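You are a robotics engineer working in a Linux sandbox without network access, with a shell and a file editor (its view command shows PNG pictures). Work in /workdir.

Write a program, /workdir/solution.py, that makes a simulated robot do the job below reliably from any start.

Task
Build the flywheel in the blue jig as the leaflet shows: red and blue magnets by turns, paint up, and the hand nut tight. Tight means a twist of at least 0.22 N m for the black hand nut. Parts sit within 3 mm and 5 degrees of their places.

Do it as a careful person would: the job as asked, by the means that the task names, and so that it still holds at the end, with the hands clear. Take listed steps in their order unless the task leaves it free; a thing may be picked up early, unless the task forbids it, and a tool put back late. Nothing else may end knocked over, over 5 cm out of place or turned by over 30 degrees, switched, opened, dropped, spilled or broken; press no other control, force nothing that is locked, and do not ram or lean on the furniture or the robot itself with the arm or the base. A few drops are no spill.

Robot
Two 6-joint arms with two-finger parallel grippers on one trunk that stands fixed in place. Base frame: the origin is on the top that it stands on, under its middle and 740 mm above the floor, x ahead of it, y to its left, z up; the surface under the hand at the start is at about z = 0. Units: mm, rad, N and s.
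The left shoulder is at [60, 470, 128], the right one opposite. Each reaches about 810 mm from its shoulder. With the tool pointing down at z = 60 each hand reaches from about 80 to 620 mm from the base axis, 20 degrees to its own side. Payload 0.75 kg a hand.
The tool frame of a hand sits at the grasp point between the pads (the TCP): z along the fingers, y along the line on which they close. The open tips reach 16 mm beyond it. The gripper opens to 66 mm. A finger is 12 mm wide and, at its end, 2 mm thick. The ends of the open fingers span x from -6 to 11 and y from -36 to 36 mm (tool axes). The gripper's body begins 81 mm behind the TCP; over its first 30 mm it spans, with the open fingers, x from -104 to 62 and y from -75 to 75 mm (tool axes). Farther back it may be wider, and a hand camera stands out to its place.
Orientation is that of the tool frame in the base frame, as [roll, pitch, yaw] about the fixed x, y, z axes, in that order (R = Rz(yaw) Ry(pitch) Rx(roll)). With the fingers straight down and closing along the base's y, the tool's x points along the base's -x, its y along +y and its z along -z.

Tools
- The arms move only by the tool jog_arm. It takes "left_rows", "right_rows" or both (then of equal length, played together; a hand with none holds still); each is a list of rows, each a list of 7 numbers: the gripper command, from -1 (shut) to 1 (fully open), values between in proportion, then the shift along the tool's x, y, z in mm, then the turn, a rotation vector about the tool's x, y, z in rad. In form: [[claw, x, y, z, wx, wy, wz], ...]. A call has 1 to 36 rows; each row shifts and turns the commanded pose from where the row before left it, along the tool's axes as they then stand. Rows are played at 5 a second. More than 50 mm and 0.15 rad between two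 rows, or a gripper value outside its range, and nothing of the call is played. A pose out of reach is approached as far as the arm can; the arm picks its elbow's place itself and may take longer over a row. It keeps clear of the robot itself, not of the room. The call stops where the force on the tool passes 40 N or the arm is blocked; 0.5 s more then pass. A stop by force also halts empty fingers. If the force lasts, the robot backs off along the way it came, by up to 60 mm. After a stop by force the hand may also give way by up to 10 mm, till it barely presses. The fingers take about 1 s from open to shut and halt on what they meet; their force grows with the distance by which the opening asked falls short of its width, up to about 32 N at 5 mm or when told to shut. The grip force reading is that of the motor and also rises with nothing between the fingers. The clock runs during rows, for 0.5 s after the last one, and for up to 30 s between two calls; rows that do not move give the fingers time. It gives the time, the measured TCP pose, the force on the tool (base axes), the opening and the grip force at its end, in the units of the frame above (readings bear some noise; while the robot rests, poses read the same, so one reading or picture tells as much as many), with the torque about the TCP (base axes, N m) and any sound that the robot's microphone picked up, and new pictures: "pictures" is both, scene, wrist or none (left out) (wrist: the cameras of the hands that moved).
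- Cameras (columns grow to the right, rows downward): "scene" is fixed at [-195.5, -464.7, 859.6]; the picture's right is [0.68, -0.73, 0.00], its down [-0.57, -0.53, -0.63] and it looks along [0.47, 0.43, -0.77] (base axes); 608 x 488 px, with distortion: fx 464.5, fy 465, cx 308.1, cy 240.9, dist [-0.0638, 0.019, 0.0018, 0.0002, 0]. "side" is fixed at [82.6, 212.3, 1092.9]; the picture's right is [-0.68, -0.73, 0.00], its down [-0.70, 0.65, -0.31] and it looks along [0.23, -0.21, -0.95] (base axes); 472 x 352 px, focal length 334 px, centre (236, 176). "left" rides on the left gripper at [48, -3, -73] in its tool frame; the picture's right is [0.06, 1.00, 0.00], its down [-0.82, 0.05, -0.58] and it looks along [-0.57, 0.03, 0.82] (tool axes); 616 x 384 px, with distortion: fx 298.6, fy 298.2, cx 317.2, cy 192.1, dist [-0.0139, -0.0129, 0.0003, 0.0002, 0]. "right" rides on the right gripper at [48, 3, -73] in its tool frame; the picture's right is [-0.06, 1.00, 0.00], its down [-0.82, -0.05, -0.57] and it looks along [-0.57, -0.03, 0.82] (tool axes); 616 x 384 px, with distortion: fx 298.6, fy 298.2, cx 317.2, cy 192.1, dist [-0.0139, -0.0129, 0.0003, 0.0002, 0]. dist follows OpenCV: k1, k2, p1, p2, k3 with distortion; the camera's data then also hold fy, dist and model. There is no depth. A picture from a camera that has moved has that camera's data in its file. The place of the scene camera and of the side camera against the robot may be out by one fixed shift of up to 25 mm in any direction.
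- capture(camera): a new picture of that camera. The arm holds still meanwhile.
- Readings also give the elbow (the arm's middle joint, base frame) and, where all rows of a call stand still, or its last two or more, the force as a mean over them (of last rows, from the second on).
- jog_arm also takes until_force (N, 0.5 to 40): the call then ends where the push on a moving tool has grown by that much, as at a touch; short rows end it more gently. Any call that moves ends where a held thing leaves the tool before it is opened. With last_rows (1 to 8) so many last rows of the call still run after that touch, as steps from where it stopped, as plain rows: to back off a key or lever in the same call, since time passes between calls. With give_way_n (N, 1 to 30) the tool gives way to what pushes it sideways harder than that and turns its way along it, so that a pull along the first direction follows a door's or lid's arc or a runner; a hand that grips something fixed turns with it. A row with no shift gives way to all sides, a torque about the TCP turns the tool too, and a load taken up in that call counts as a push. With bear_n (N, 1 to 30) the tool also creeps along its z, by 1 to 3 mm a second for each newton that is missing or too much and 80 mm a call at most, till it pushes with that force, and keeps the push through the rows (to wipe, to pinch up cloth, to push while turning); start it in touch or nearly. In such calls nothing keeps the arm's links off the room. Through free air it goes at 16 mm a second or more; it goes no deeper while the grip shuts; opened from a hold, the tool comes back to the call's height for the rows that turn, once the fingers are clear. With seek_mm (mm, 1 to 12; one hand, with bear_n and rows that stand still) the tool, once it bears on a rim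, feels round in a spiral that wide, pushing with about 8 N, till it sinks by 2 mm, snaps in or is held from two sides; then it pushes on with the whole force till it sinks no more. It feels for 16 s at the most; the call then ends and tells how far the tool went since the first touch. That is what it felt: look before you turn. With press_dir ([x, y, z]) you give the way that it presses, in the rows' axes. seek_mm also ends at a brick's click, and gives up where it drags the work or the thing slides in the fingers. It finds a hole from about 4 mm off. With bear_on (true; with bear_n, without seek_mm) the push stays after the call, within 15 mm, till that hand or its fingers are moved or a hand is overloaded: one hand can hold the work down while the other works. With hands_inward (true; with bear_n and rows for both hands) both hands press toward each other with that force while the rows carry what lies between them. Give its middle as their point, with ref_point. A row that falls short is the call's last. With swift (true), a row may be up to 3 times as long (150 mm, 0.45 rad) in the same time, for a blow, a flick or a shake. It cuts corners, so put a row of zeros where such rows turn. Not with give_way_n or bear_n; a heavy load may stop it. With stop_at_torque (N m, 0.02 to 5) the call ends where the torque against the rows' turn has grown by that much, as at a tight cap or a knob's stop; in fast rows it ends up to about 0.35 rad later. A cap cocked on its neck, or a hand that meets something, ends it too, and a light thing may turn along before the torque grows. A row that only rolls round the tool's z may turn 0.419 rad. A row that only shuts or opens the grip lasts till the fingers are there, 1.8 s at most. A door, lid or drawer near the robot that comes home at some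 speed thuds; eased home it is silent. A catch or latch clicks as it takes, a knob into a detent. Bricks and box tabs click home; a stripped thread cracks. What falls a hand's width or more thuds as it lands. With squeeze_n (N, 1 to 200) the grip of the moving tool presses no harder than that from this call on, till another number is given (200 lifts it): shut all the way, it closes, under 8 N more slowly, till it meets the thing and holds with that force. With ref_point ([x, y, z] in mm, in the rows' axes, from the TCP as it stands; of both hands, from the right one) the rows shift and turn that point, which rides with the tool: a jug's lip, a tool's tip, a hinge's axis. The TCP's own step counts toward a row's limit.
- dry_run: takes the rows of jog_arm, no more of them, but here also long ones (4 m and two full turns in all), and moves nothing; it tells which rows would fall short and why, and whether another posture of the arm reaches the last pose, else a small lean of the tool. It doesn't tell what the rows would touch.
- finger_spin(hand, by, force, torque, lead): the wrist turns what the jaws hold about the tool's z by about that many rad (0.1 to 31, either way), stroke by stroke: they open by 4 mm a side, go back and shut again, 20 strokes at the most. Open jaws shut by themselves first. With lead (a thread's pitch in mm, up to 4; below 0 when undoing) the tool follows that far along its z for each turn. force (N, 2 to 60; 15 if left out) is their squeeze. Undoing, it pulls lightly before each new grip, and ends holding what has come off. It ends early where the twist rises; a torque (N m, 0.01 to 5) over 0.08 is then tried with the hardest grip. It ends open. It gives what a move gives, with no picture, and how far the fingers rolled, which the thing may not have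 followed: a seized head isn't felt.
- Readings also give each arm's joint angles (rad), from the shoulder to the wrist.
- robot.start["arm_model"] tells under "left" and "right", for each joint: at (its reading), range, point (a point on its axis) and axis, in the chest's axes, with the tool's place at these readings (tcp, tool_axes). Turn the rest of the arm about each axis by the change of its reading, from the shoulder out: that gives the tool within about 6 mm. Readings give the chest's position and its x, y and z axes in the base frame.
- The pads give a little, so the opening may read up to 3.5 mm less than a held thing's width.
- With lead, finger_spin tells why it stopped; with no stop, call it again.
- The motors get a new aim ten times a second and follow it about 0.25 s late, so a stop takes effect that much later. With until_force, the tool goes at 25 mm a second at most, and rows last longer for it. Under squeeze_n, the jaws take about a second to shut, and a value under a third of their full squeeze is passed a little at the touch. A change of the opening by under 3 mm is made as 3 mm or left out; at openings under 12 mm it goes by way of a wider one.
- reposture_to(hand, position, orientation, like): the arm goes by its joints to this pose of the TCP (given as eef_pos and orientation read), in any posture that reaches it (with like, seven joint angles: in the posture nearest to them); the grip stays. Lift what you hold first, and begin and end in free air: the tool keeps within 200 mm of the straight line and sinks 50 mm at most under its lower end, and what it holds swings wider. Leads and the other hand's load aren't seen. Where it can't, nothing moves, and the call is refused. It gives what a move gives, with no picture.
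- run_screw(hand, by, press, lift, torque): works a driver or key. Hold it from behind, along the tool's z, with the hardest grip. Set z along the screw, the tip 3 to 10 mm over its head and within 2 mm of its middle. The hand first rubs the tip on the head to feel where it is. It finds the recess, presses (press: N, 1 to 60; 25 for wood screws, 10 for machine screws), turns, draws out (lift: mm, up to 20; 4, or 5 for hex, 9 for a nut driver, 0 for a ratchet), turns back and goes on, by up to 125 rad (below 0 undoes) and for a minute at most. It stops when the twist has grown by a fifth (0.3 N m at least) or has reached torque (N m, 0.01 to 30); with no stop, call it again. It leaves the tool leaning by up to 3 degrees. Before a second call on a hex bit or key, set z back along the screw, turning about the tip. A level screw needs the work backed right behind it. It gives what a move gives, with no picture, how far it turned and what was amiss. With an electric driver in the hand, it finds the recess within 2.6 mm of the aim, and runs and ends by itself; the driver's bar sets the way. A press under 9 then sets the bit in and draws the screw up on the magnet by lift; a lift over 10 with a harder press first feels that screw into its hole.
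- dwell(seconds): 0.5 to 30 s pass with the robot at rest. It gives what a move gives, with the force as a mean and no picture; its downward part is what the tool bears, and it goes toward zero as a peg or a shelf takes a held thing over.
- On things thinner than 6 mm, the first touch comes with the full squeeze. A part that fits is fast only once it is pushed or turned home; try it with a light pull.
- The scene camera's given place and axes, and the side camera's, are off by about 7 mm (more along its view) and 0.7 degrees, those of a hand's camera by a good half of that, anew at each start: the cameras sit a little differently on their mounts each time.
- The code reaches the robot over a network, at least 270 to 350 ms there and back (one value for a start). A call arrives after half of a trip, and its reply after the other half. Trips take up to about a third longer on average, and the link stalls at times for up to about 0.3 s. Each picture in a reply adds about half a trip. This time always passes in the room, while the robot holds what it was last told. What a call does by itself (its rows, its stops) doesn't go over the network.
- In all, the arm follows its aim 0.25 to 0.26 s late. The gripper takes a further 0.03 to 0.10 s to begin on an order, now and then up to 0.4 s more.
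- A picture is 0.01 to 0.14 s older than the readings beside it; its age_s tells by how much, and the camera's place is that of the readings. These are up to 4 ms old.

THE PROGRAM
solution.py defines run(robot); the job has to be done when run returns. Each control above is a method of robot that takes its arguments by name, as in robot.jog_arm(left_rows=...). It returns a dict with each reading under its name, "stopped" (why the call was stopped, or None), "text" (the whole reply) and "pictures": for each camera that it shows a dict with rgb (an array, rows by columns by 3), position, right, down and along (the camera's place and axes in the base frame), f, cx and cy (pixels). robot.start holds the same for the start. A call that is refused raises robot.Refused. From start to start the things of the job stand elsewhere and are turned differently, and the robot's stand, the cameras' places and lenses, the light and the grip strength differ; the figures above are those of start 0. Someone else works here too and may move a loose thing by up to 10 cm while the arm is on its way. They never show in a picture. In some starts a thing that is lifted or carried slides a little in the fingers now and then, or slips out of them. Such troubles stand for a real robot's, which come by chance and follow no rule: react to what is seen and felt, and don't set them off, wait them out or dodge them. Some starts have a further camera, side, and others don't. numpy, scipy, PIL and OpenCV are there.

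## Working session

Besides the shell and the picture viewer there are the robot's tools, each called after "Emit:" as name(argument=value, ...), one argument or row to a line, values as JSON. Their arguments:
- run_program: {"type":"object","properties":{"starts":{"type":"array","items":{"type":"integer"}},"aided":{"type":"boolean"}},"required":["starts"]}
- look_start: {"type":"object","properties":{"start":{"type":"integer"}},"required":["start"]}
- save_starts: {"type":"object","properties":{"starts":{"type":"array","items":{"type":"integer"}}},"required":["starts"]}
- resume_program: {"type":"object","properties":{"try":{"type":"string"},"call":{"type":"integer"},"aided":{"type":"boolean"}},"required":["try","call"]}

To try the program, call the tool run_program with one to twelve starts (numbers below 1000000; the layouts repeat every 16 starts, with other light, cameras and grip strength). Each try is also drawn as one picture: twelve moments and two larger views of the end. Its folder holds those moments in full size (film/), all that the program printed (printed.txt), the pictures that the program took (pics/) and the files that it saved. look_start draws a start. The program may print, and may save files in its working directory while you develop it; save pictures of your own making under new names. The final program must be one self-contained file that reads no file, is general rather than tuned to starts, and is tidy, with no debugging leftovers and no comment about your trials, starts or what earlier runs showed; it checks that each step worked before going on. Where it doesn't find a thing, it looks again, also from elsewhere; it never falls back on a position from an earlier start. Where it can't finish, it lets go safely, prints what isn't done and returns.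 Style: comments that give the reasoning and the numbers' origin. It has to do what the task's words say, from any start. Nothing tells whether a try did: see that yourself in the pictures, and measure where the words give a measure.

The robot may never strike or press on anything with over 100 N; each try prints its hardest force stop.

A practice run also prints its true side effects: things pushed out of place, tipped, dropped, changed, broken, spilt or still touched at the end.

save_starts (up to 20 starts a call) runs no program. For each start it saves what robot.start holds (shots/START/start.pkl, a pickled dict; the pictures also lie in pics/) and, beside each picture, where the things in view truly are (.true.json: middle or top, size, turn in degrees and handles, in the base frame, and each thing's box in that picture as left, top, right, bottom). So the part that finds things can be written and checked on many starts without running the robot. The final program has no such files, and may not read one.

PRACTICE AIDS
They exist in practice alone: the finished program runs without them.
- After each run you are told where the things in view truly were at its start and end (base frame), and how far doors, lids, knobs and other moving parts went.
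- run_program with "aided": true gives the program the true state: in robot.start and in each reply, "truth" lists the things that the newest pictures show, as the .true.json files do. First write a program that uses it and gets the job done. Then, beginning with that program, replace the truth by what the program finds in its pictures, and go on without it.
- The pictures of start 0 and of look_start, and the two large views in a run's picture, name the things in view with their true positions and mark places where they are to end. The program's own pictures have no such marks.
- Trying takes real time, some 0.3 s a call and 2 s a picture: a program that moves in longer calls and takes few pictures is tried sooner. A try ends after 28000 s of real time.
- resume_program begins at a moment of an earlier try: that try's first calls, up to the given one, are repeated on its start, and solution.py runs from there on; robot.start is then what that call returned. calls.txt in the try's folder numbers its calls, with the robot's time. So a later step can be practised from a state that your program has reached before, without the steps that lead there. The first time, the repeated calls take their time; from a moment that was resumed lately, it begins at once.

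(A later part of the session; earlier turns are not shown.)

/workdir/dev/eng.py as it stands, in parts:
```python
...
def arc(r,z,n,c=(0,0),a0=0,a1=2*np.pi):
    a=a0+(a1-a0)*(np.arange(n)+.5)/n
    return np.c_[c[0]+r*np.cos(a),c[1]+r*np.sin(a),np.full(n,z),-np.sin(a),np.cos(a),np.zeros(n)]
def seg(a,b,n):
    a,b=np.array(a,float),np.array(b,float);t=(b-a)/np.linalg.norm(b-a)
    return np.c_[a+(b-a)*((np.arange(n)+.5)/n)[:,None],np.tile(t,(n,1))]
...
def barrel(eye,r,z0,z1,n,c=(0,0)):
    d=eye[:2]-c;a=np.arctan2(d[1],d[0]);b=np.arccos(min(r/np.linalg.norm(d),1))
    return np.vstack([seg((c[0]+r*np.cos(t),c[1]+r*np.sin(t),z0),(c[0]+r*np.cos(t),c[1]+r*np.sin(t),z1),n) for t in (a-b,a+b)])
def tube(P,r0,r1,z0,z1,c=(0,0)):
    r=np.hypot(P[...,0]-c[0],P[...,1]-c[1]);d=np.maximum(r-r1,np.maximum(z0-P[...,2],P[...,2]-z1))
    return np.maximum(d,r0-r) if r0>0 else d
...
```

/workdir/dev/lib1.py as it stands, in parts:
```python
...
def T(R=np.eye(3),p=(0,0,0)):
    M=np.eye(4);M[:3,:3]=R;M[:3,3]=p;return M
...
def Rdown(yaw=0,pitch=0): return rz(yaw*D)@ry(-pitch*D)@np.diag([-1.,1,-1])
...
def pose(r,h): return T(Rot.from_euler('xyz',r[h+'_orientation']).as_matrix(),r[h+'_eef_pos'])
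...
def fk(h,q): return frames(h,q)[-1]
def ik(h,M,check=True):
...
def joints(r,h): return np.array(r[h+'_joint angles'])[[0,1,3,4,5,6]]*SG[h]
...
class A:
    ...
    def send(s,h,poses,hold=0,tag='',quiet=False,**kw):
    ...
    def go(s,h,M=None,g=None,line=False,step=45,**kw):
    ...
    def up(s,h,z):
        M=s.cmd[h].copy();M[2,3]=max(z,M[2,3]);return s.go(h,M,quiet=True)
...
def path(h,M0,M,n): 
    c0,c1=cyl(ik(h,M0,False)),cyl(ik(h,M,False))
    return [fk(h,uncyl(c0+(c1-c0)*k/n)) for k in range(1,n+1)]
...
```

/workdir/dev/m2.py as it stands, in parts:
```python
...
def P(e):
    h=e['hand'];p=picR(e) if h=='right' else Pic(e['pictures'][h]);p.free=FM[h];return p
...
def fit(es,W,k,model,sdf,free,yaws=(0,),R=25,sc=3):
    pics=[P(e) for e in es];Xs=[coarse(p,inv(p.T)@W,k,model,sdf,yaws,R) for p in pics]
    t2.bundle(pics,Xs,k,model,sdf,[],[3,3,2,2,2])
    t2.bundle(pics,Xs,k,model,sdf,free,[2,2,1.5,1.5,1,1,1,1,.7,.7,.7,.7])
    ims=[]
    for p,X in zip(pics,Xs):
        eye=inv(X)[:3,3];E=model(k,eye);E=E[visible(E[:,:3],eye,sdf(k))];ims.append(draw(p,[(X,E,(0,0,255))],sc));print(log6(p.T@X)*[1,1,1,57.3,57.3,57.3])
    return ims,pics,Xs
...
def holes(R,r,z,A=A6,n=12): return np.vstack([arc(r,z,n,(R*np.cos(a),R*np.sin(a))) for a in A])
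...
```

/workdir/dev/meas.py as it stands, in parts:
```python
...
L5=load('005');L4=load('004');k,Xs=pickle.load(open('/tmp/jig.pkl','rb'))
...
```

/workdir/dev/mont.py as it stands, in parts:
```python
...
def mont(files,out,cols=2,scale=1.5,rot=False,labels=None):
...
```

View /tmp/m.png

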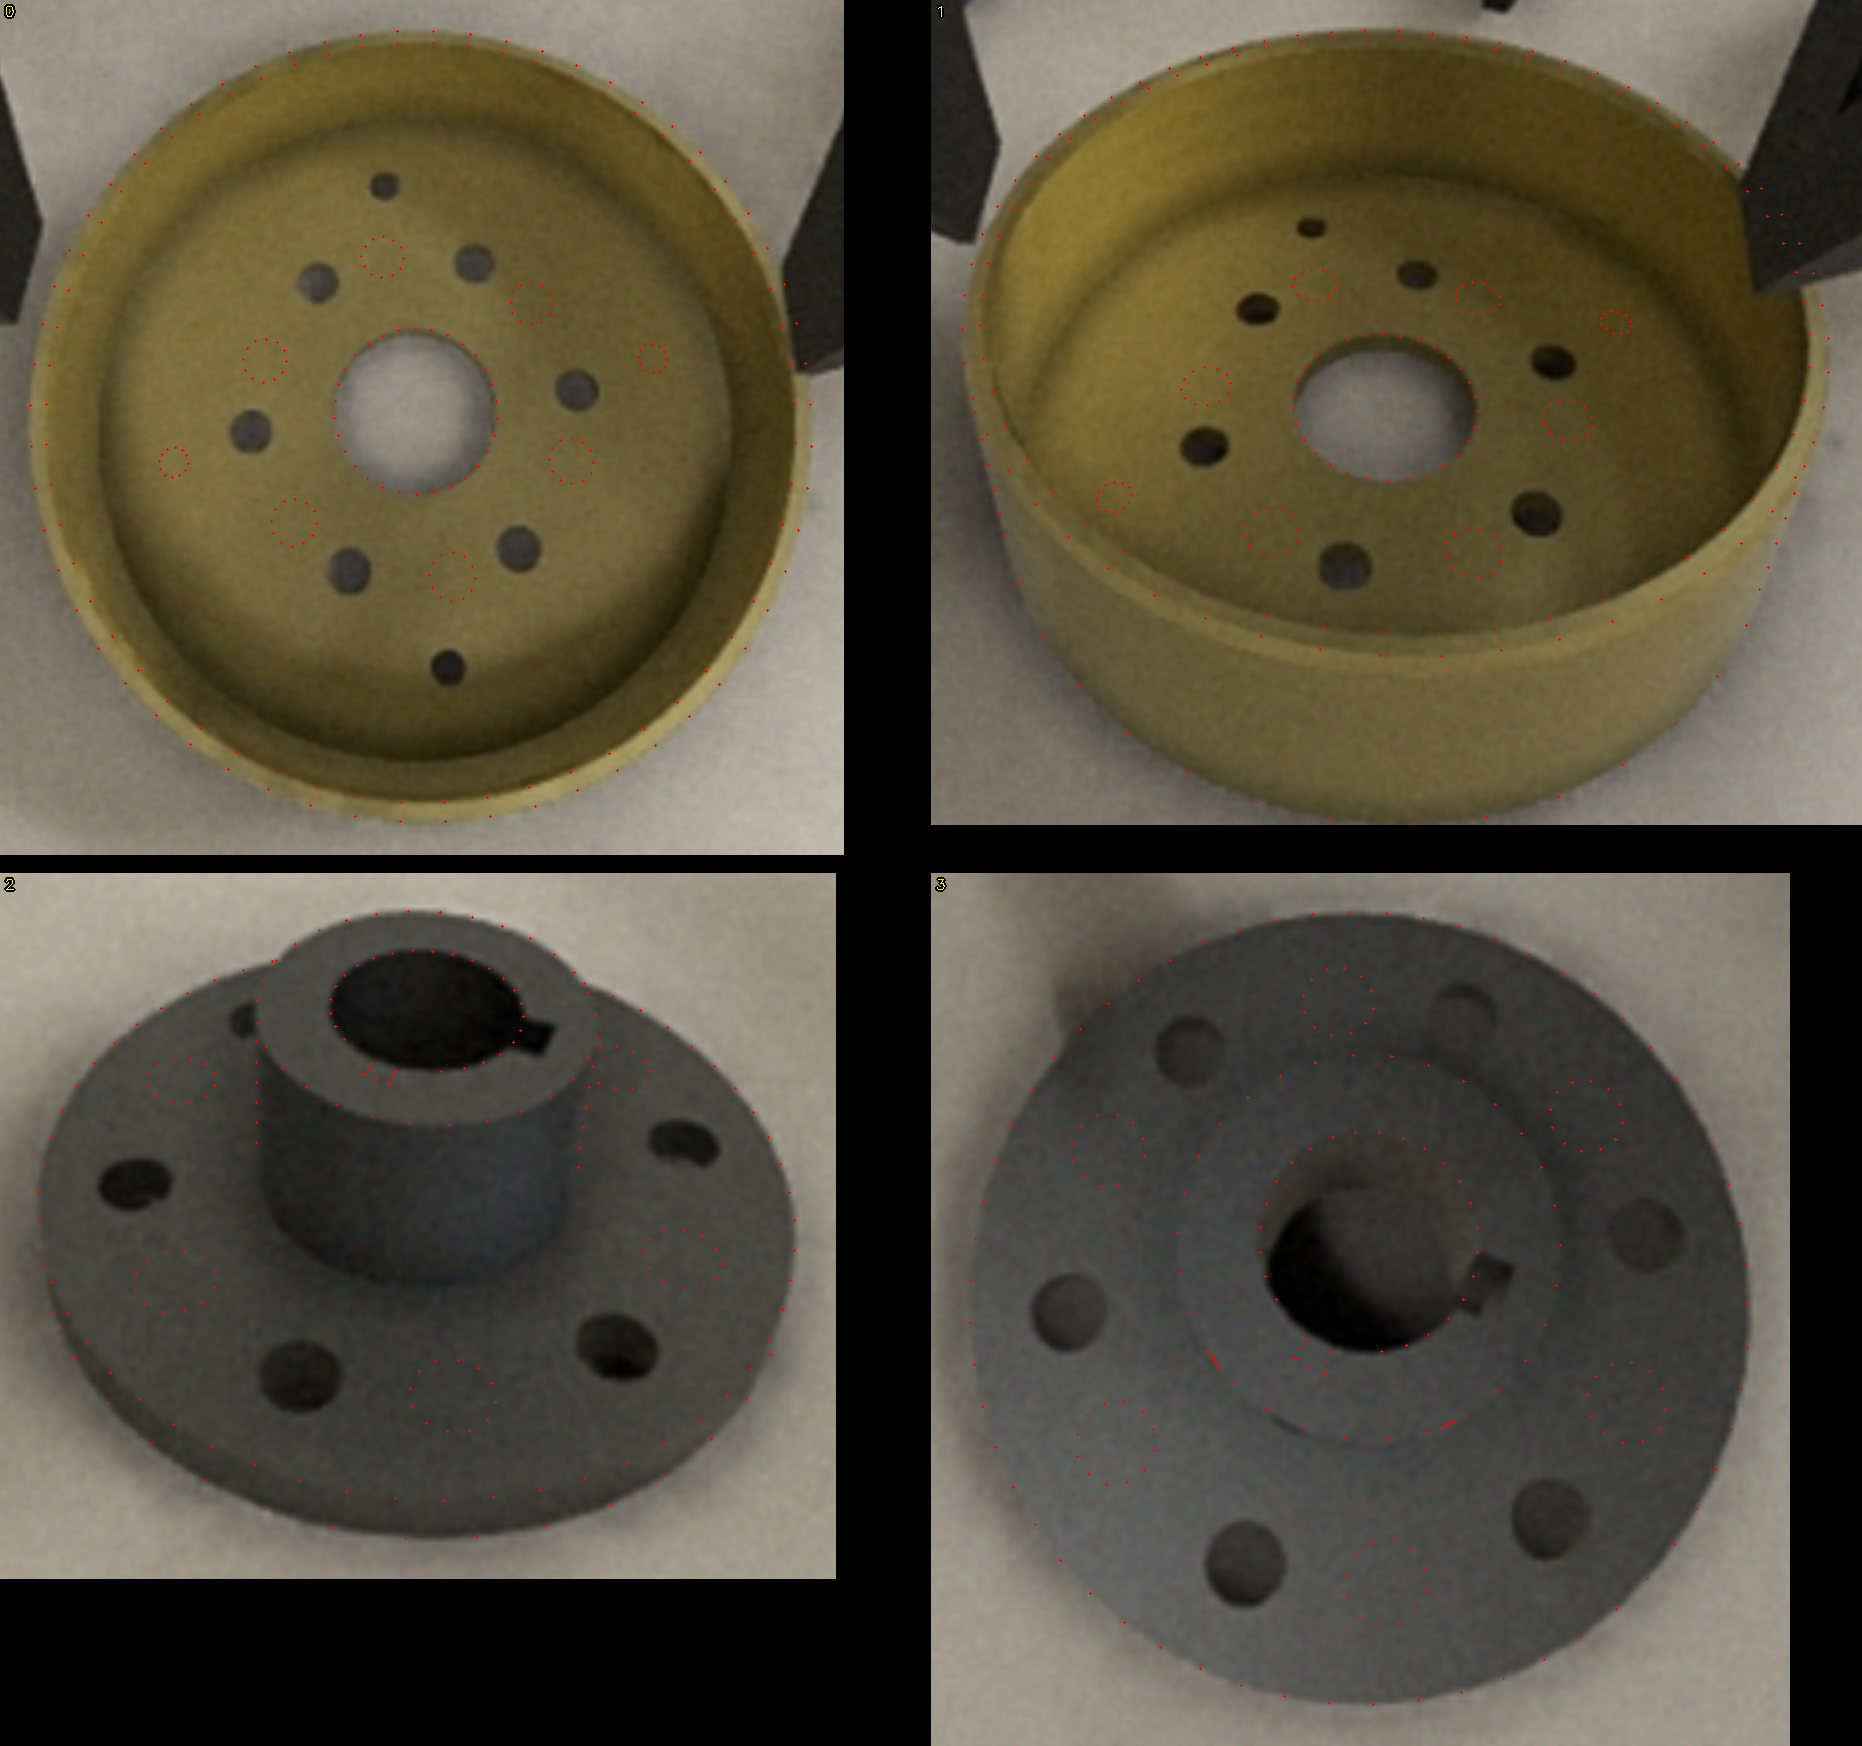

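```bash
cd /workdir/dev; cat > m3.py <<'E'
from m2 import *
ims=[]
k=dict(ro=55.5,ri=52.3,h=34,hi=32.5,zf=4,rh=3.5,Rh=27,rc=13,Rp=41,rp=2.5,rf=52)
m=lambda k,eye:np.vstack([arc(k['ro'],k['h'],60),arc(k['ri'],k['hi'],60),arc(k['ro'],0,40),barrel(eye,k['ro'],2,32,6),holes(k['Rh'],k['rh'],k['zf']),holes(k['Rp'],k['rp'],k['zf'],[0,np.pi]),arc(k['rc'],k['zf'],30)])
s=lambda k:lambda P:np.minimum.reduce([tube(P,k['ri'],k['ro'],0,k['hi']),tube(P,k['ro']-1,k['ro'],0,k['h']),tube(P,k['rc'],k['ro'],0,k['zf'])])
ims+=fit([L4[19],L4[20]],T(rz(-61*D),[128,111,0]),k,m,s,['Rh','ri','h','hi','zf','rh','rc','Rp','rp'],(-6,-3,0,3,6),sc=4)[0]
k=dict(ro=36,zf=4.5,rb=15.5,h=24,ri=8.8,Rh=27,rh=3.5,kw=2.5,kr=12)
m=lambda k,eye:np.vstack([arc(k['ro'],k['zf'],60),arc(k['ro'],0,40),barrel(eye,k['rb'],7,22,6),holes(k['Rh'],k['rh'],k['zf']),arc(k['rb'],k['h'],30),arc(k['ri'],k['h'],24,a0=-2.7,a1=2.7),seg((-9,k['kw'],k['h']),(-11.5,k['kw'],k['h']),3),seg((-9,-k['kw'],k['h']),(-11.5,-k['kw'],k['h']),3),seg((-k['kr'],-2,k['h']),(-k['kr'],2,k['h']),3)])
s=lambda k:lambda P:np.minimum(tube(P,k['ri'],k['ro'],0,k['zf']),tube(P,k['ri'],k['rb'],0,k['h']))
ims+=fit([L4[17],L4[18]],T(rz(39*D),[367,200,0]),k,m,s,['Rh','zf','rb','h','ri','rh','kw','kr'],(-6,-3,0,3,6),sc=5)[0]
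mont(ims,'/tmp/m.png',4,.55)
ims=[]
k=dict(rf=51.5,zf=2,ro=44.5,ri=42,h=26,w=2,rr=51.3,hr=21)
A8=np.arange(22.5,360,45)*D
def ribs(k,eye):
    E=[]
    for a in A8:
        R=rz(a);e=R.T@eye
        for s in(-1,1):
            E+=[seg(R@[k['rr'],s*k['w'],3],R@[k['rr'],s*k['w'],k['hr']],5),seg(R@[k['ro']+1,s*k['w'],k['hr']],R@[k['rr'],s*k['w'],k['hr']],3)]
    return np.vstack(E)
m=lambda k,eye:np.vstack([arc(k['rf'],k['zf'],60),arc(k['rf'],0,60),arc(k['ro'],k['h'],60),arc(k['ri'],k['h'],60),arc(k['ri'],0,60),ribs(k,eye)])
def s(k):
    def f(P):
        r=np.hypot(P[...,0],P[...,1]);a=np.arctan2(P[...,1],P[...,0])%(np.pi/4)-np.pi/8
        rib=np.maximum(abs(r*np.sin(a))-k['w'],tube(P,k['ri'],k['rr'],0,k['hr']))
        return np.minimum.reduce([tube(P,k['ri'],k['ro'],0,k['h']),tube(P,k['ri'],k['rf'],0,k['zf']),rib])
    return f
ims+=fit([L4[15],L4[16],L5[60]],T(rz(-63*D),[338,350,0]),k,m,s,['zf','ro','ri','h','w','rr','hr'],np.arange(-22,22,3),sc=4)[0]
k=dict(rf=47.5,h=16,ro=42,ri=39,rb=39,tf=1.5,rob=41)
m=lambda k,eye:np.vstack([arc(k['rf'],k['h'],60),arc(k['ri'],k['h'],60),arc(k['rb'],0,60),arc(k['rob'],0,60),barrel(eye,k['ro'],4,13,6)])
s=lambda k:lambda P:np.minimum(tube(P,k['ri'],k['rf'],k['h']-.5,k['h']),tube(P,k['rb'],k['rob'],0,k['h']-1))
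ims+=fit([L4[21],L4[22],L5[57],L5[58],L5[59]],T(rz(0),[542,367,0]),k,m,s,['h','ro','ri','rb','rob'],sc=4)[0]
mont(ims,'/tmp/m1.png',3,.7)
E
python3 m3.py
```

```text
{} rms [0.93 0.75]
{'Rh': 27.03, 'ri': 53.29, 'h': 32.44, 'hi': 30.81, 'zf': 3.69, 'rh': 3.37, 'rc': 13.42, 'Rp': 39.22, 'rp': 2.45} rms [0.32 0.32]
[129.37 112.04  -4.24   1.75  -0.04 -59.36]
[129.15 108.74  -3.35   0.3    0.93 -59.23]
{} rms [0.52 0.31]
{'Rh': 26.99, 'zf': 4.94, 'rb': 15.44, 'h': 24.0, 'ri': 8.83, 'rh': 3.43, 'kw': 2.41, 'kr': 11.69} rms [0.2  0.21]
[370.92 198.15  -3.01   0.57   0.98  41.2 ]
[368.11 199.24  -4.32   1.59  -0.23  41.02]
{} rms [0.98 1.12 1.19]
{'zf': 2.02, 'ro': 44.57, 'ri': 43.24, 'h': 26.29, 'w': 2.36, 'rr': 51.96, 'hr': 22.41} rms [0.4  0.46 0.47]
[339.99 349.8   -5.76   0.3    1.77 -60.85]
[342.09 346.33  -4.93  -0.71   1.1  -60.84]
[346.09 349.81  -0.24  -0.32  -0.95 -63.76]
{} rms [1.2  0.83 1.22 0.91 1.32]
{'h': 14.96, 'ro': 42.13, 'ri': 40.29, 'rb': 38.86, 'rob': 41.9} rms [0.57 0.46 0.43 0.37 0.36]
[540.18 365.31   2.31   3.26   5.63  -0.07]
[546.14 369.04  -4.05   0.71   0.59  -0.02]
[544.52 366.74  -4.93  -3.22  -6.91  -6.76]
[549.92 369.1   -2.08  -0.46   0.45   0.11]
[544.45 363.67  -3.32  -0.17   0.93  -0.22]
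```

View /tmp/m.png

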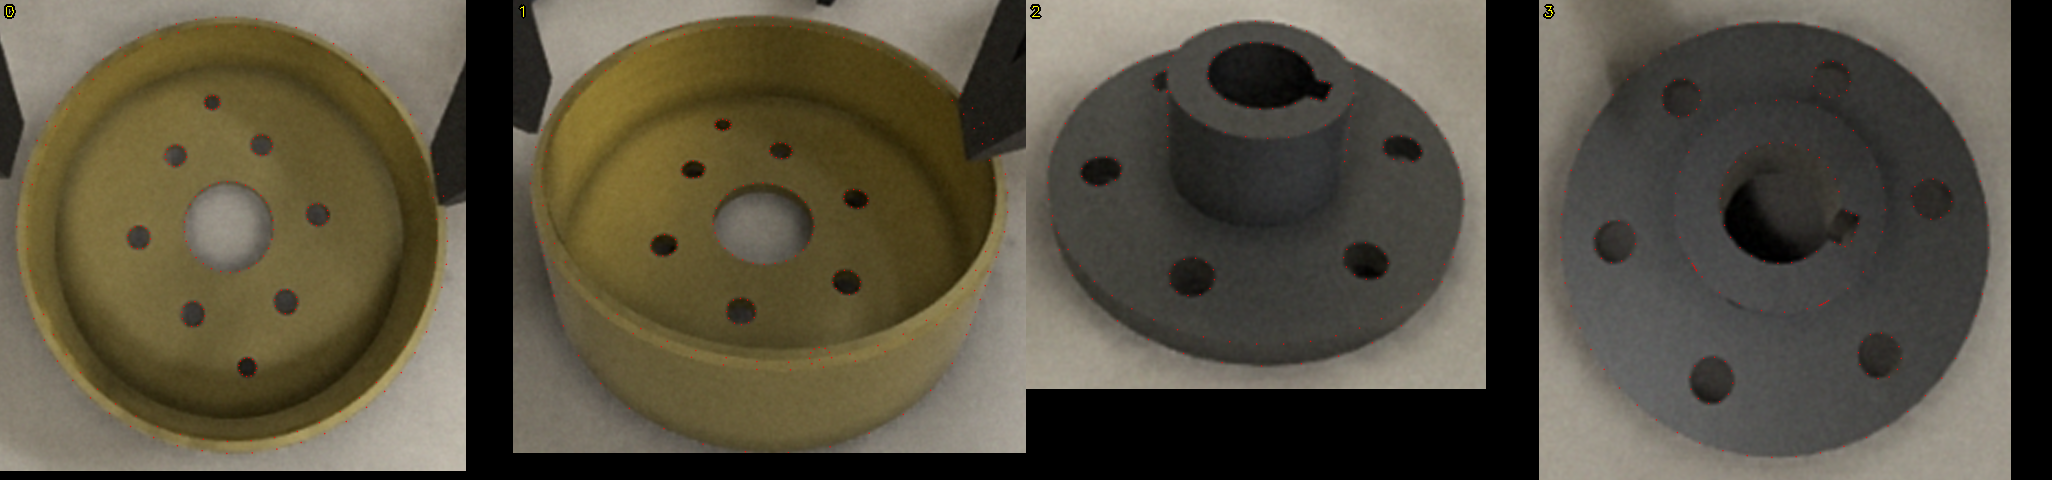

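View /tmp/m1.png

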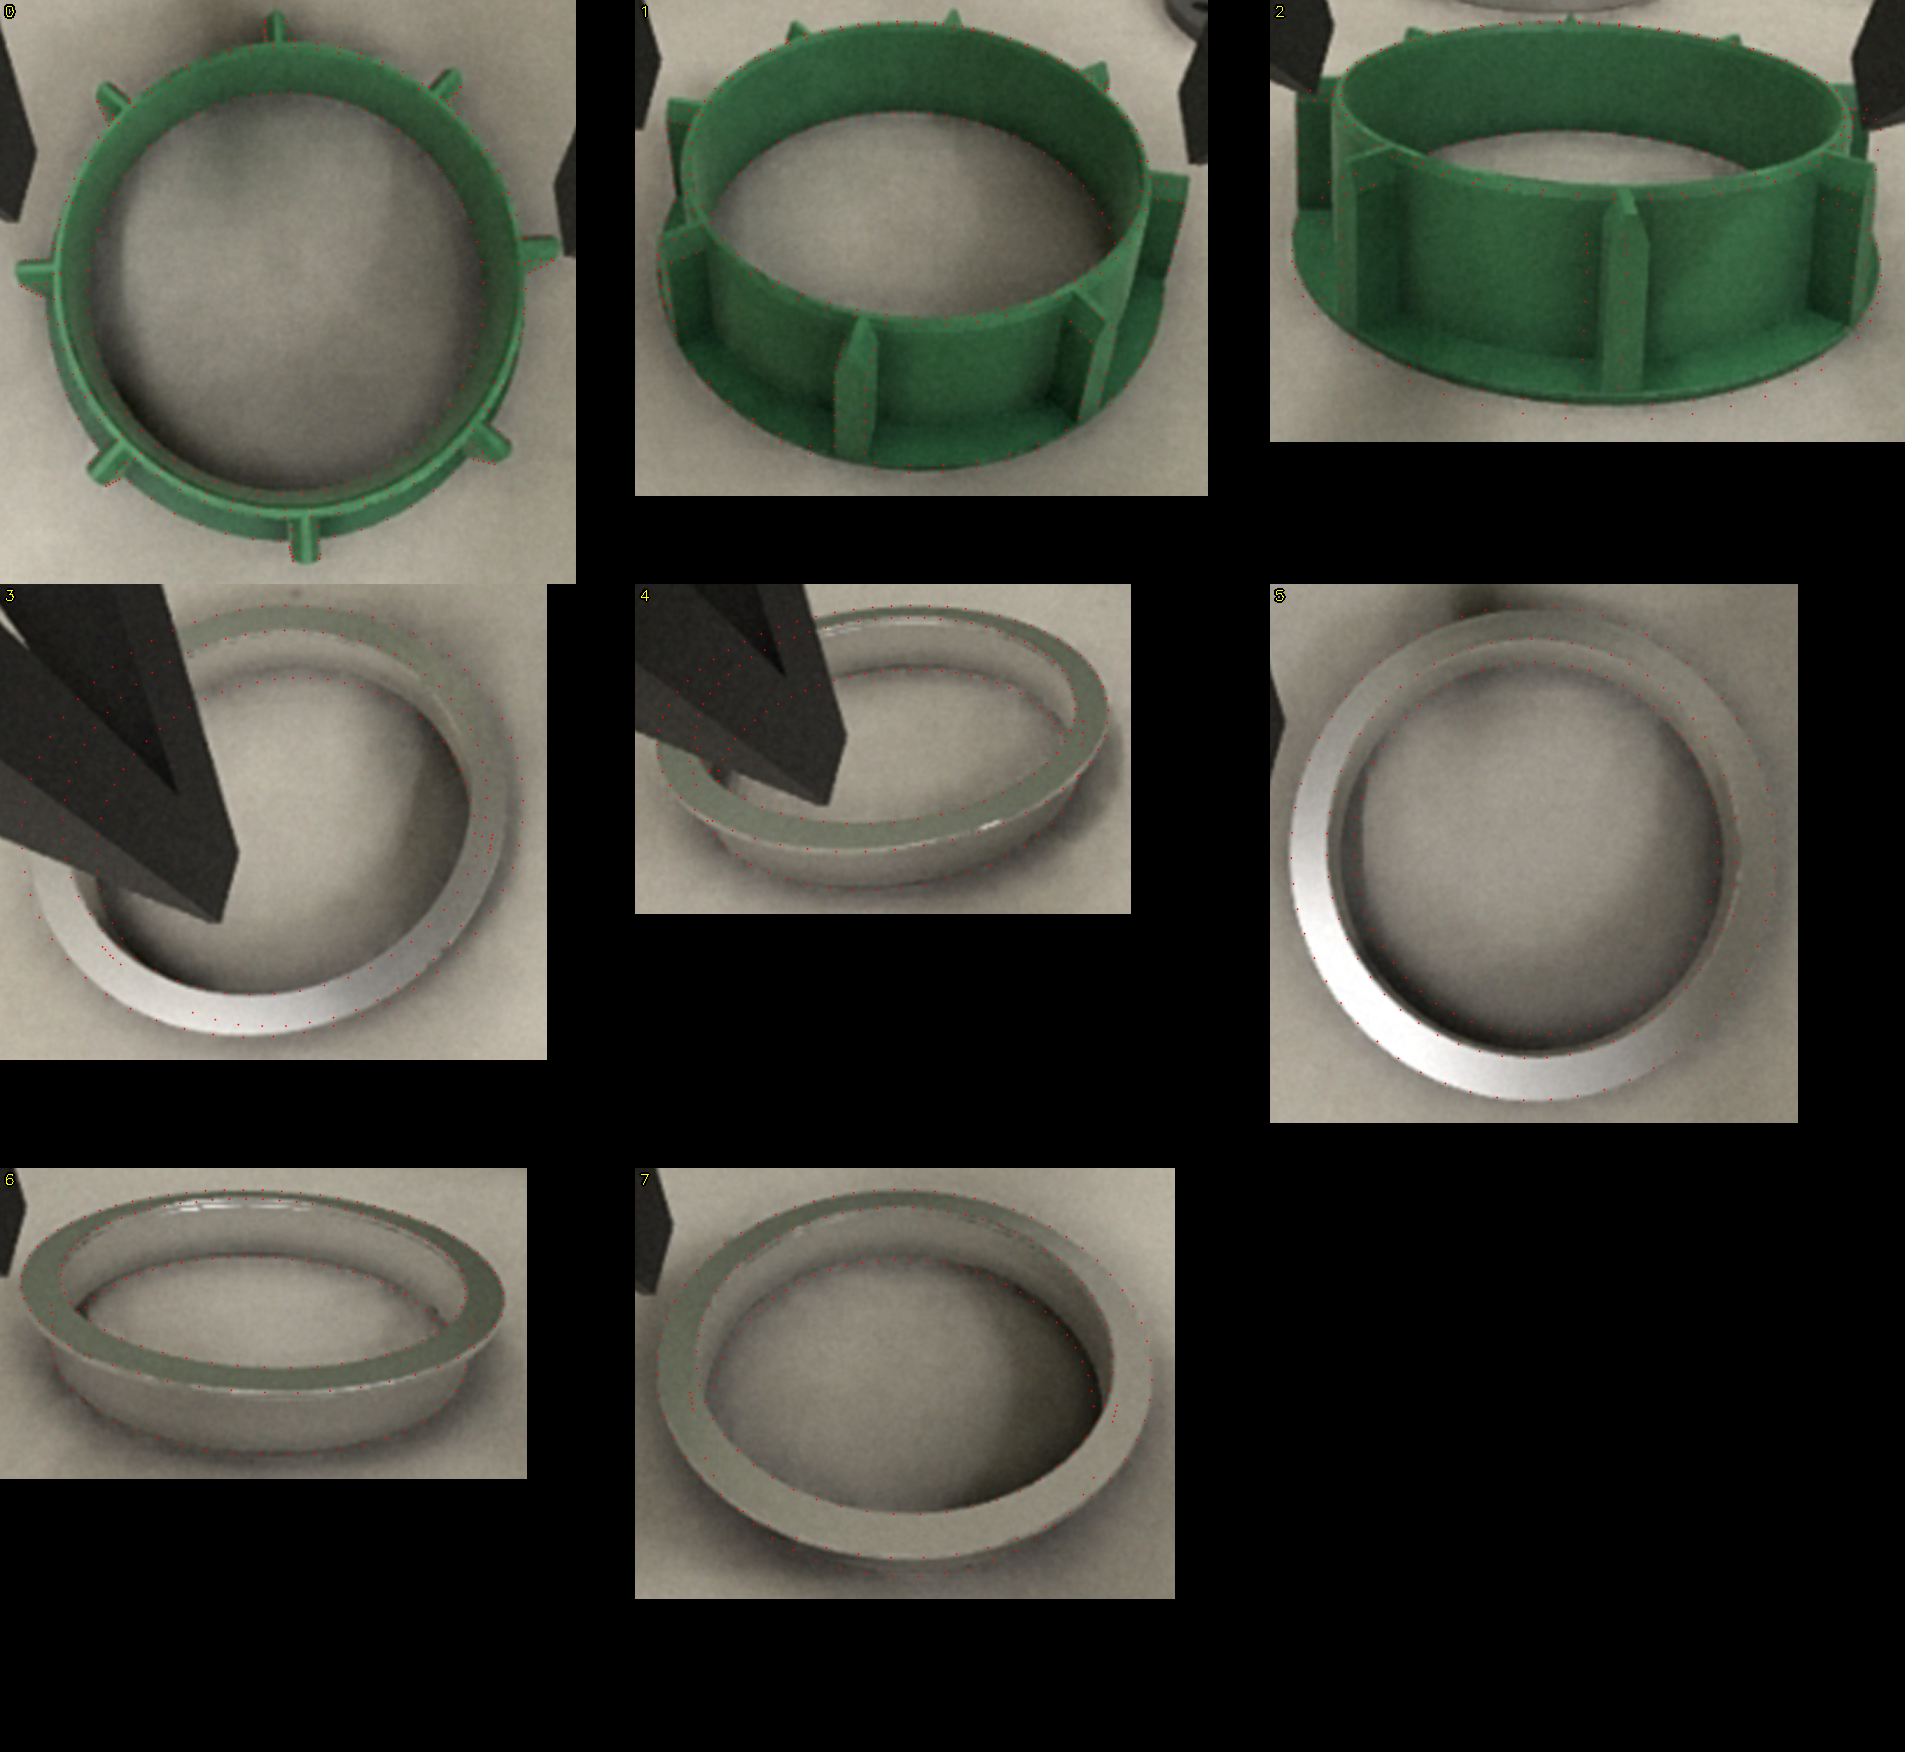

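```bash
cd /workdir
cat > solution.py <<'E'
import sys; sys.path.insert(0,'/workdir/dev')
from lib1 import *
def run(robot):
    sys.stdout=open('out.txt','w',buffering=1);a=A(robot);h='right';out=[]
    rng=np.random.default_rng(1)
    a.go('left',T(Rdown(),[250,400,200]))
    def to(q,tag,hold=0):
        r=a.send(h,[fk(h,q)],hold=hold,quiet=True);out.append((tag,r['time_s'],q.copy(),ik(h,pose(r,h),False),joints(r,h),r[h+'_contact_force']))
    for pi,(p,yaw,pitch) in enumerate((((330,-30,130),60,0),((260,-330,90),110,0),((330,-100,140),-20,25))):
        M=T(Rdown(yaw,pitch),p);a.up(h,200);M2=M.copy();M2[2,3]=200;a.go(h,M2);a.go(h,M);q0=ik(h,M)
        to(q0,(pi,'hold'));to(q0,(pi,'hold'),5)
        amp=np.array([10,36,30,24,24,24])*1e-3
        for s in (.25,.5,.75,1,1.1,1.2,1,.75,.5,.25,0,-.25,-.5,-.75,-1,-1.1,-1.2,-1.2,-.5,0,.5,1,1,-1,-1):
            to(q0+s*amp,(pi,'ramp'))
        for i in range(14): to(q0+amp*rng.uniform(-1.3,1.3,6),(pi,'rand'))
    pickle.dump(out,open('fr.pkl','wb'))
E
```

```text
(no output)
```

Emit:
run_program(
  starts=[0,1,3,5],
  aided=true,
)

```text
start 0: the program crashed; ended at 34 s after 30 calls; force stops 0; side effects: none; picture: runs/008_start0/film.png
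truly, at the start (base frame, mm): flywheel cup middle [128.0, 111.0, 17.0], turned -151.0 degrees; flywheel hub middle [367.0, 200.0, 12.0], turned -51.0 degrees; steel rivet middle [104.0, -267.0, 11.0], turned 154.0 degrees; steel rivet middle [246.0, -328.0, 11.0], turned 41.0 degrees; steel rivet middle [503.0, -369.0, 11.0], turned -135.0 degrees; steel rivet middle [498.0, -237.0, 11.0], turned 97.0 degrees; steel rivet middle [386.0, -385.0, 11.0], turned -64.0 degrees; steel rivet middle [217.0, -385.0, 11.0], turned 83.0 degrees; magnet cage middle [338.0, 350.0, 13.0], turned -63.0 degrees; red magnet middle [122.0, -22.0, 12.0], turned 180.0 degrees; blue magnet middle [181.0, -236.0, 12.0], turned -100.0 degrees; red magnet middle [309.0, -152.0, 17.0], turned 0.0 degrees; blue magnet middle [302.0, -251.0, 12.0], turned -17.0 degrees; red magnet middle [224.0, -99.0, 12.0], turned 100.0 degrees; blue magnet middle [351.0, -208.0, 17.0], turned 0.0 degrees; red magnet middle [393.0, -152.0, 17.0], turned 0.0 degrees
truly, at the end (base frame, mm): flywheel cup middle [128.0, 111.0, 17.0], turned -151.0 degrees; flywheel hub middle [367.0, 200.0, 12.0], turned -51.0 degrees; steel rivet middle [104.0, -267.0, 11.0], turned 154.0 degrees; steel rivet middle [503.0, -369.0, 11.0], turned -135.0 degrees; steel rivet middle [498.0, -237.0, 11.0], turned 97.0 degrees; steel rivet middle [386.0, -385.0, 11.0], turned -64.0 degrees; magnet cage middle [338.0, 350.0, 13.0], turned -63.0 degrees; red magnet middle [122.0, -22.0, 12.0], turned 180.0 degrees; blue magnet middle [181.0, -236.0, 12.0], turned -100.0 degrees; red magnet middle [309.0, -152.0, 17.0], turned 0.0 degrees; blue magnet middle [302.0, -251.0, 12.0], turned -17.0 degrees; red magnet middle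 [224.0, -99.0, 12.0], turned 100.0 degrees; blue magnet middle [351.0, -208.0, 17.0], turned 0.0 degrees; red magnet middle [393.0, -152.0, 17.0], turned 0.0 degrees; blue magnet middle [476.0, -204.0, 12.0], turned -76.0 degrees; magnet liner middle [542.0, 367.0, 8.0], turned 155.0 degrees
Traceback (most recent call last):
  File "solution.py", line 14, in run
    to(q0+s*amp,(pi,'ramp'))
    ~~^^^^^^^^^^^^^^^^^^^^^^
  File "solution.py", line 8, in to
    r=a.send(h,[fk(h,q)],hold=hold,quiet=True);out.append((tag,r['time_s'],q.copy(),ik(h,pose(r,h),False),joints(r,h),r[h+'_contact_force']))
  File "/workdir/dev/lib1.py", line 51, in send
    r=s.robot.jog_arm(**{h+'_rows':rows[i:i+36]},**(kw if i+36>=len(rows) else {}))
Refused: row 1 steps farther than a row can; nothing moved

start 1: the program crashed; ended at 36 s after 30 calls; force stops 0; side effects: none; picture: runs/008_start1/film.png
truly, at the start (base frame, mm): flywheel cup middle [177.0, 27.0, 17.0], turned -49.0 degrees; flywheel hub middle [336.0, 14.0, 12.0], turned -165.0 degrees; steel rivet middle [396.0, -467.0, 11.0], turned 133.0 degrees; steel rivet middle [352.0, -245.0, 11.0], turned 82.0 degrees; steel rivet middle [385.0, -165.0, 11.0], turned 77.0 degrees; steel rivet middle [440.0, -77.0, 11.0], turned -107.0 degrees; steel rivet middle [133.0, -578.0, 11.0], turned 55.0 degrees; steel rivet middle [438.0, -431.0, 11.0], turned -40.0 degrees; magnet cage middle [289.0, 203.0, 13.0], turned 74.0 degrees; red magnet middle [68.0, -140.0, 12.0], turned -67.0 degrees; blue magnet middle [169.0, -359.0, 4.0], turned -39.0 degrees; red magnet middle [139.0, -153.0, 12.0], turned -137.0 degrees; blue magnet middle [259.0, -358.0, 17.0], turned 0.0 degrees; red magnet middle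 [301.0, -302.0, 17.0], turned 0.0 degrees; blue magnet middle [301.0, -358.0, 17.0], turned 0.0 degrees; red magnet middle [370.0, -307.0, 17.0], turned -178.0 degrees
truly, at the end (base frame, mm): flywheel cup middle [177.0, 27.0, 17.0], turned -49.0 degrees; flywheel hub middle [336.0, 14.0, 12.0], turned -165.0 degrees; steel rivet middle [352.0, -245.0, 11.0], turned 82.0 degrees; steel rivet middle [440.0, -77.0, 11.0], turned -107.0 degrees; magnet cage middle [289.0, 203.0, 13.0], turned 74.0 degrees; red magnet middle [68.0, -140.0, 12.0], turned -67.0 degrees; blue magnet middle [169.0, -359.0, 4.0], turned -39.0 degrees; red magnet middle [139.0, -153.0, 12.0], turned -137.0 degrees; blue magnet middle [259.0, -358.0, 17.0], turned 0.0 degrees; red magnet middle [301.0, -302.0, 17.0], turned 0.0 degrees; blue magnet middle [301.0, -358.0, 17.0], turned 0.0 degrees; red magnet middle [370.0, -307.0, 17.0], turned -178.0 degrees; blue magnet middle [343.0, -358.0, 17.0], turned 0.0 degrees; magnet liner middle [466.0, 124.0, 8.0], turned -117.0 degrees; clamp bar middle [409.0, -297.0, 6.0], turned -90.0 degrees; black hand nut middle [456.0, -525.0, 11.0], turned 137.0 degrees
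Traceback (most recent call last):
  File "solution.py", line 14, in run
    to(q0+s*amp,(pi,'ramp'))
    ~~^^^^^^^^^^^^^^^^^^^^^^
  File "solution.py", line 8, in to
    r=a.send(h,[fk(h,q)],hold=hold,quiet=True);out.append((tag,r['time_s'],q.copy(),ik(h,pose(r,h),False),joints(r,h),r[h+'_contact_force']))
  File "/workdir/dev/lib1.py", line 51, in send
    r=s.robot.jog_arm(**{h+'_rows':rows[i:i+36]},**(kw if i+36>=len(rows) else {}))
Refused: row 1 steps farther than a row can; nothing moved

start 3: the program crashed; ended at 34 s after 30 calls; force stops 0; side effects: none; picture: runs/008_start3/film.png
truly, at the start (base frame, mm): flywheel cup middle [230.0, 255.0, 17.0], turned -1.0 degrees; flywheel hub middle [374.0, 116.0, 12.0], turned -39.0 degrees; steel rivet middle [189.0, -101.0, 11.0], turned 153.0 degrees; steel rivet middle [85.0, -278.0, 11.0], turned 173.0 degrees; steel rivet middle [571.0, -220.0, 11.0], turned -42.0 degrees; steel rivet middle [320.0, -384.0, 11.0], turned 49.0 degrees; steel rivet middle [71.0, -228.0, 11.0], turned -101.0 degrees; steel rivet middle [121.0, -355.0, 11.0], turned -66.0 degrees; magnet cage middle [440.0, 392.0, 13.0], turned -21.0 degrees; red magnet middle [142.0, -85.0, 12.0], turned 125.0 degrees; blue magnet middle [123.0, -183.0, 4.0], turned 119.0 degrees; red magnet middle [209.0, -152.0, 17.0], turned 0.0 degrees; blue magnet middle [209.0, -208.0, 17.0], turned 0.0 degrees; red magnet middle [251.0, -152.0, 17.0], turned 0.0 degrees; blue magnet middle [251.0, -208.0, 17.0], turned 0.0 degrees; red magnet middle [310.0, -115.0, 12.0], turned 128.0 degrees
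truly, at the end (base frame, mm): flywheel cup middle [230.0, 255.0, 17.0], turned -1.0 degrees; flywheel hub middle [374.0, 116.0, 12.0], turned -39.0 degrees; steel rivet middle [189.0, -101.0, 11.0], turned 153.0 degrees; steel rivet middle [85.0, -278.0, 11.0], turned 173.0 degrees; steel rivet middle [571.0, -220.0, 11.0], turned -42.0 degrees; steel rivet middle [320.0, -384.0, 11.0], turned 49.0 degrees; steel rivet middle [71.0, -228.0, 11.0], turned -101.0 degrees; steel rivet middle [121.0, -355.0, 11.0], turned -66.0 degrees; magnet cage middle [440.0, 392.0, 13.0], turned -21.0 degrees; red magnet middle [142.0, -85.0, 12.0], turned 125.0 degrees; blue magnet middle [123.0, -183.0, 4.0], turned 119.0 degrees; red magnet middle [209.0, -152.0, 17.0], turned 0.0 degrees; blue magnet middle [209.0, -208.0, 17.0], turned 0.0 degrees; red magnet middle [251.0, -152.0, 17.0], turned 0.0 degrees; blue magnet middle [251.0, -208.0, 17.0], turned 0.0 degrees; red magnet middle [310.0, -115.0, 12.0], turned 128.0 degrees
Traceback (most recent call last):
  File "solution.py", line 14, in run
    to(q0+s*amp,(pi,'ramp'))
    ~~^^^^^^^^^^^^^^^^^^^^^^
  File "solution.py", line 8, in to
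    r=a.send(h,[fk(h,q)],hold=hold,quiet=True);out.append((tag,r['time_s'],q.copy(),ik(h,pose(r,h),False),joints(r,h),r[h+'_contact_force']))
  File "/workdir/dev/lib1.py", line 51, in send
    r=s.robot.jog_arm(**{h+'_rows':rows[i:i+36]},**(kw if i+36>=len(rows) else {}))
Refused: row 1 steps farther than a row can; nothing moved

start 5: the program crashed; ended at 34 s after 30 calls; force stops 0; side effects: none; picture: runs/008_start5/film.png
truly, at the start (base frame, mm): flywheel cup middle [234.0, 205.0, 17.0], turned -48.0 degrees; flywheel hub middle [408.0, 57.0, 12.0], turned -25.0 degrees; steel rivet middle [426.0, -349.0, 11.0], turned -137.0 degrees; steel rivet middle [24.0, -96.0, 11.0], turned -9.0 degrees; steel rivet middle [304.0, -394.0, 11.0], turned 81.0 degrees; steel rivet middle [416.0, -302.0, 11.0], turned -177.0 degrees; steel rivet middle [384.0, -163.0, 4.0], turned -83.0 degrees; steel rivet middle [495.0, -327.0, 11.0], turned 149.0 degrees; magnet cage middle [274.0, 417.0, 13.0], turned -24.0 degrees; red magnet middle [137.0, -54.0, 12.0], turned -152.0 degrees; blue magnet middle [134.0, -257.0, 12.0], turned 121.0 degrees; red magnet middle [251.0, -91.0, 12.0], turned -44.0 degrees; blue magnet middle [259.0, -208.0, 17.0], turned 0.0 degrees; red magnet middle [334.0, -99.0, 12.0], turned -170.0 degrees; blue magnet middle [229.0, -256.0, 12.0], turned 161.0 degrees; red magnet middle [343.0, -152.0, 17.0], turned 0.0 degrees
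truly, at the end (base frame, mm): flywheel cup middle [234.0, 205.0, 17.0], turned -48.0 degrees; flywheel hub middle [408.0, 57.0, 12.0], turned -25.0 degrees; steel rivet middle [426.0, -349.0, 11.0], turned -137.0 degrees; steel rivet middle [24.0, -96.0, 11.0], turned -9.0 degrees; steel rivet middle [304.0, -394.0, 11.0], turned 81.0 degrees; steel rivet middle [416.0, -302.0, 11.0], turned -177.0 degrees; steel rivet middle [384.0, -163.0, 4.0], turned -83.0 degrees; steel rivet middle [495.0, -327.0, 11.0], turned 149.0 degrees; magnet cage middle [274.0, 417.0, 13.0], turned -24.0 degrees; red magnet middle [137.0, -54.0, 12.0], turned -152.0 degrees; blue magnet middle [134.0, -257.0, 12.0], turned 121.0 degrees; red magnet middle [251.0, -91.0, 12.0], turned -44.0 degrees; blue magnet middle [259.0, -208.0, 17.0], turned 0.0 degrees; red magnet middle [334.0, -99.0, 12.0], turned -170.0 degrees; blue magnet middle [229.0, -256.0, 12.0], turned 161.0 degrees; red magnet middle [343.0, -152.0, 17.0], turned 0.0 degrees
Traceback (most recent call last):
  File "solution.py", line 14, in run
    to(q0+s*amp,(pi,'ramp'))
    ~~^^^^^^^^^^^^^^^^^^^^^^
  File "solution.py", line 8, in to
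    r=a.send(h,[fk(h,q)],hold=hold,quiet=True);out.append((tag,r['time_s'],q.copy(),ik(h,pose(r,h),False),joints(r,h),r[h+'_contact_force']))
  File "/workdir/dev/lib1.py", line 51, in send
    r=s.robot.jog_arm(**{h+'_rows':rows[i:i+36]},**(kw if i+36>=len(rows) else {}))
Refused: row 1 steps farther than a row can; nothing moved
```

```bash
cd /workdir; python3 - <<'E'
s=open('solution.py').read()
s=s.replace("r=a.send(h,[fk(h,q)],hold=hold,quiet=True)","n=1+(np.linalg.norm(fk(h,q)[:3,3]-a.cmd[h][:3,3])>35 or np.linalg.norm(rv(fk(h,q)[:3,:3].T@a.cmd[h][:3,:3]))>.13);r=a.send(h,path(h,a.cmd[h],fk(h,q),n),hold=hold,quiet=True)")
open('solution.py','w').write(s)
E
```

```text
(no output)
```

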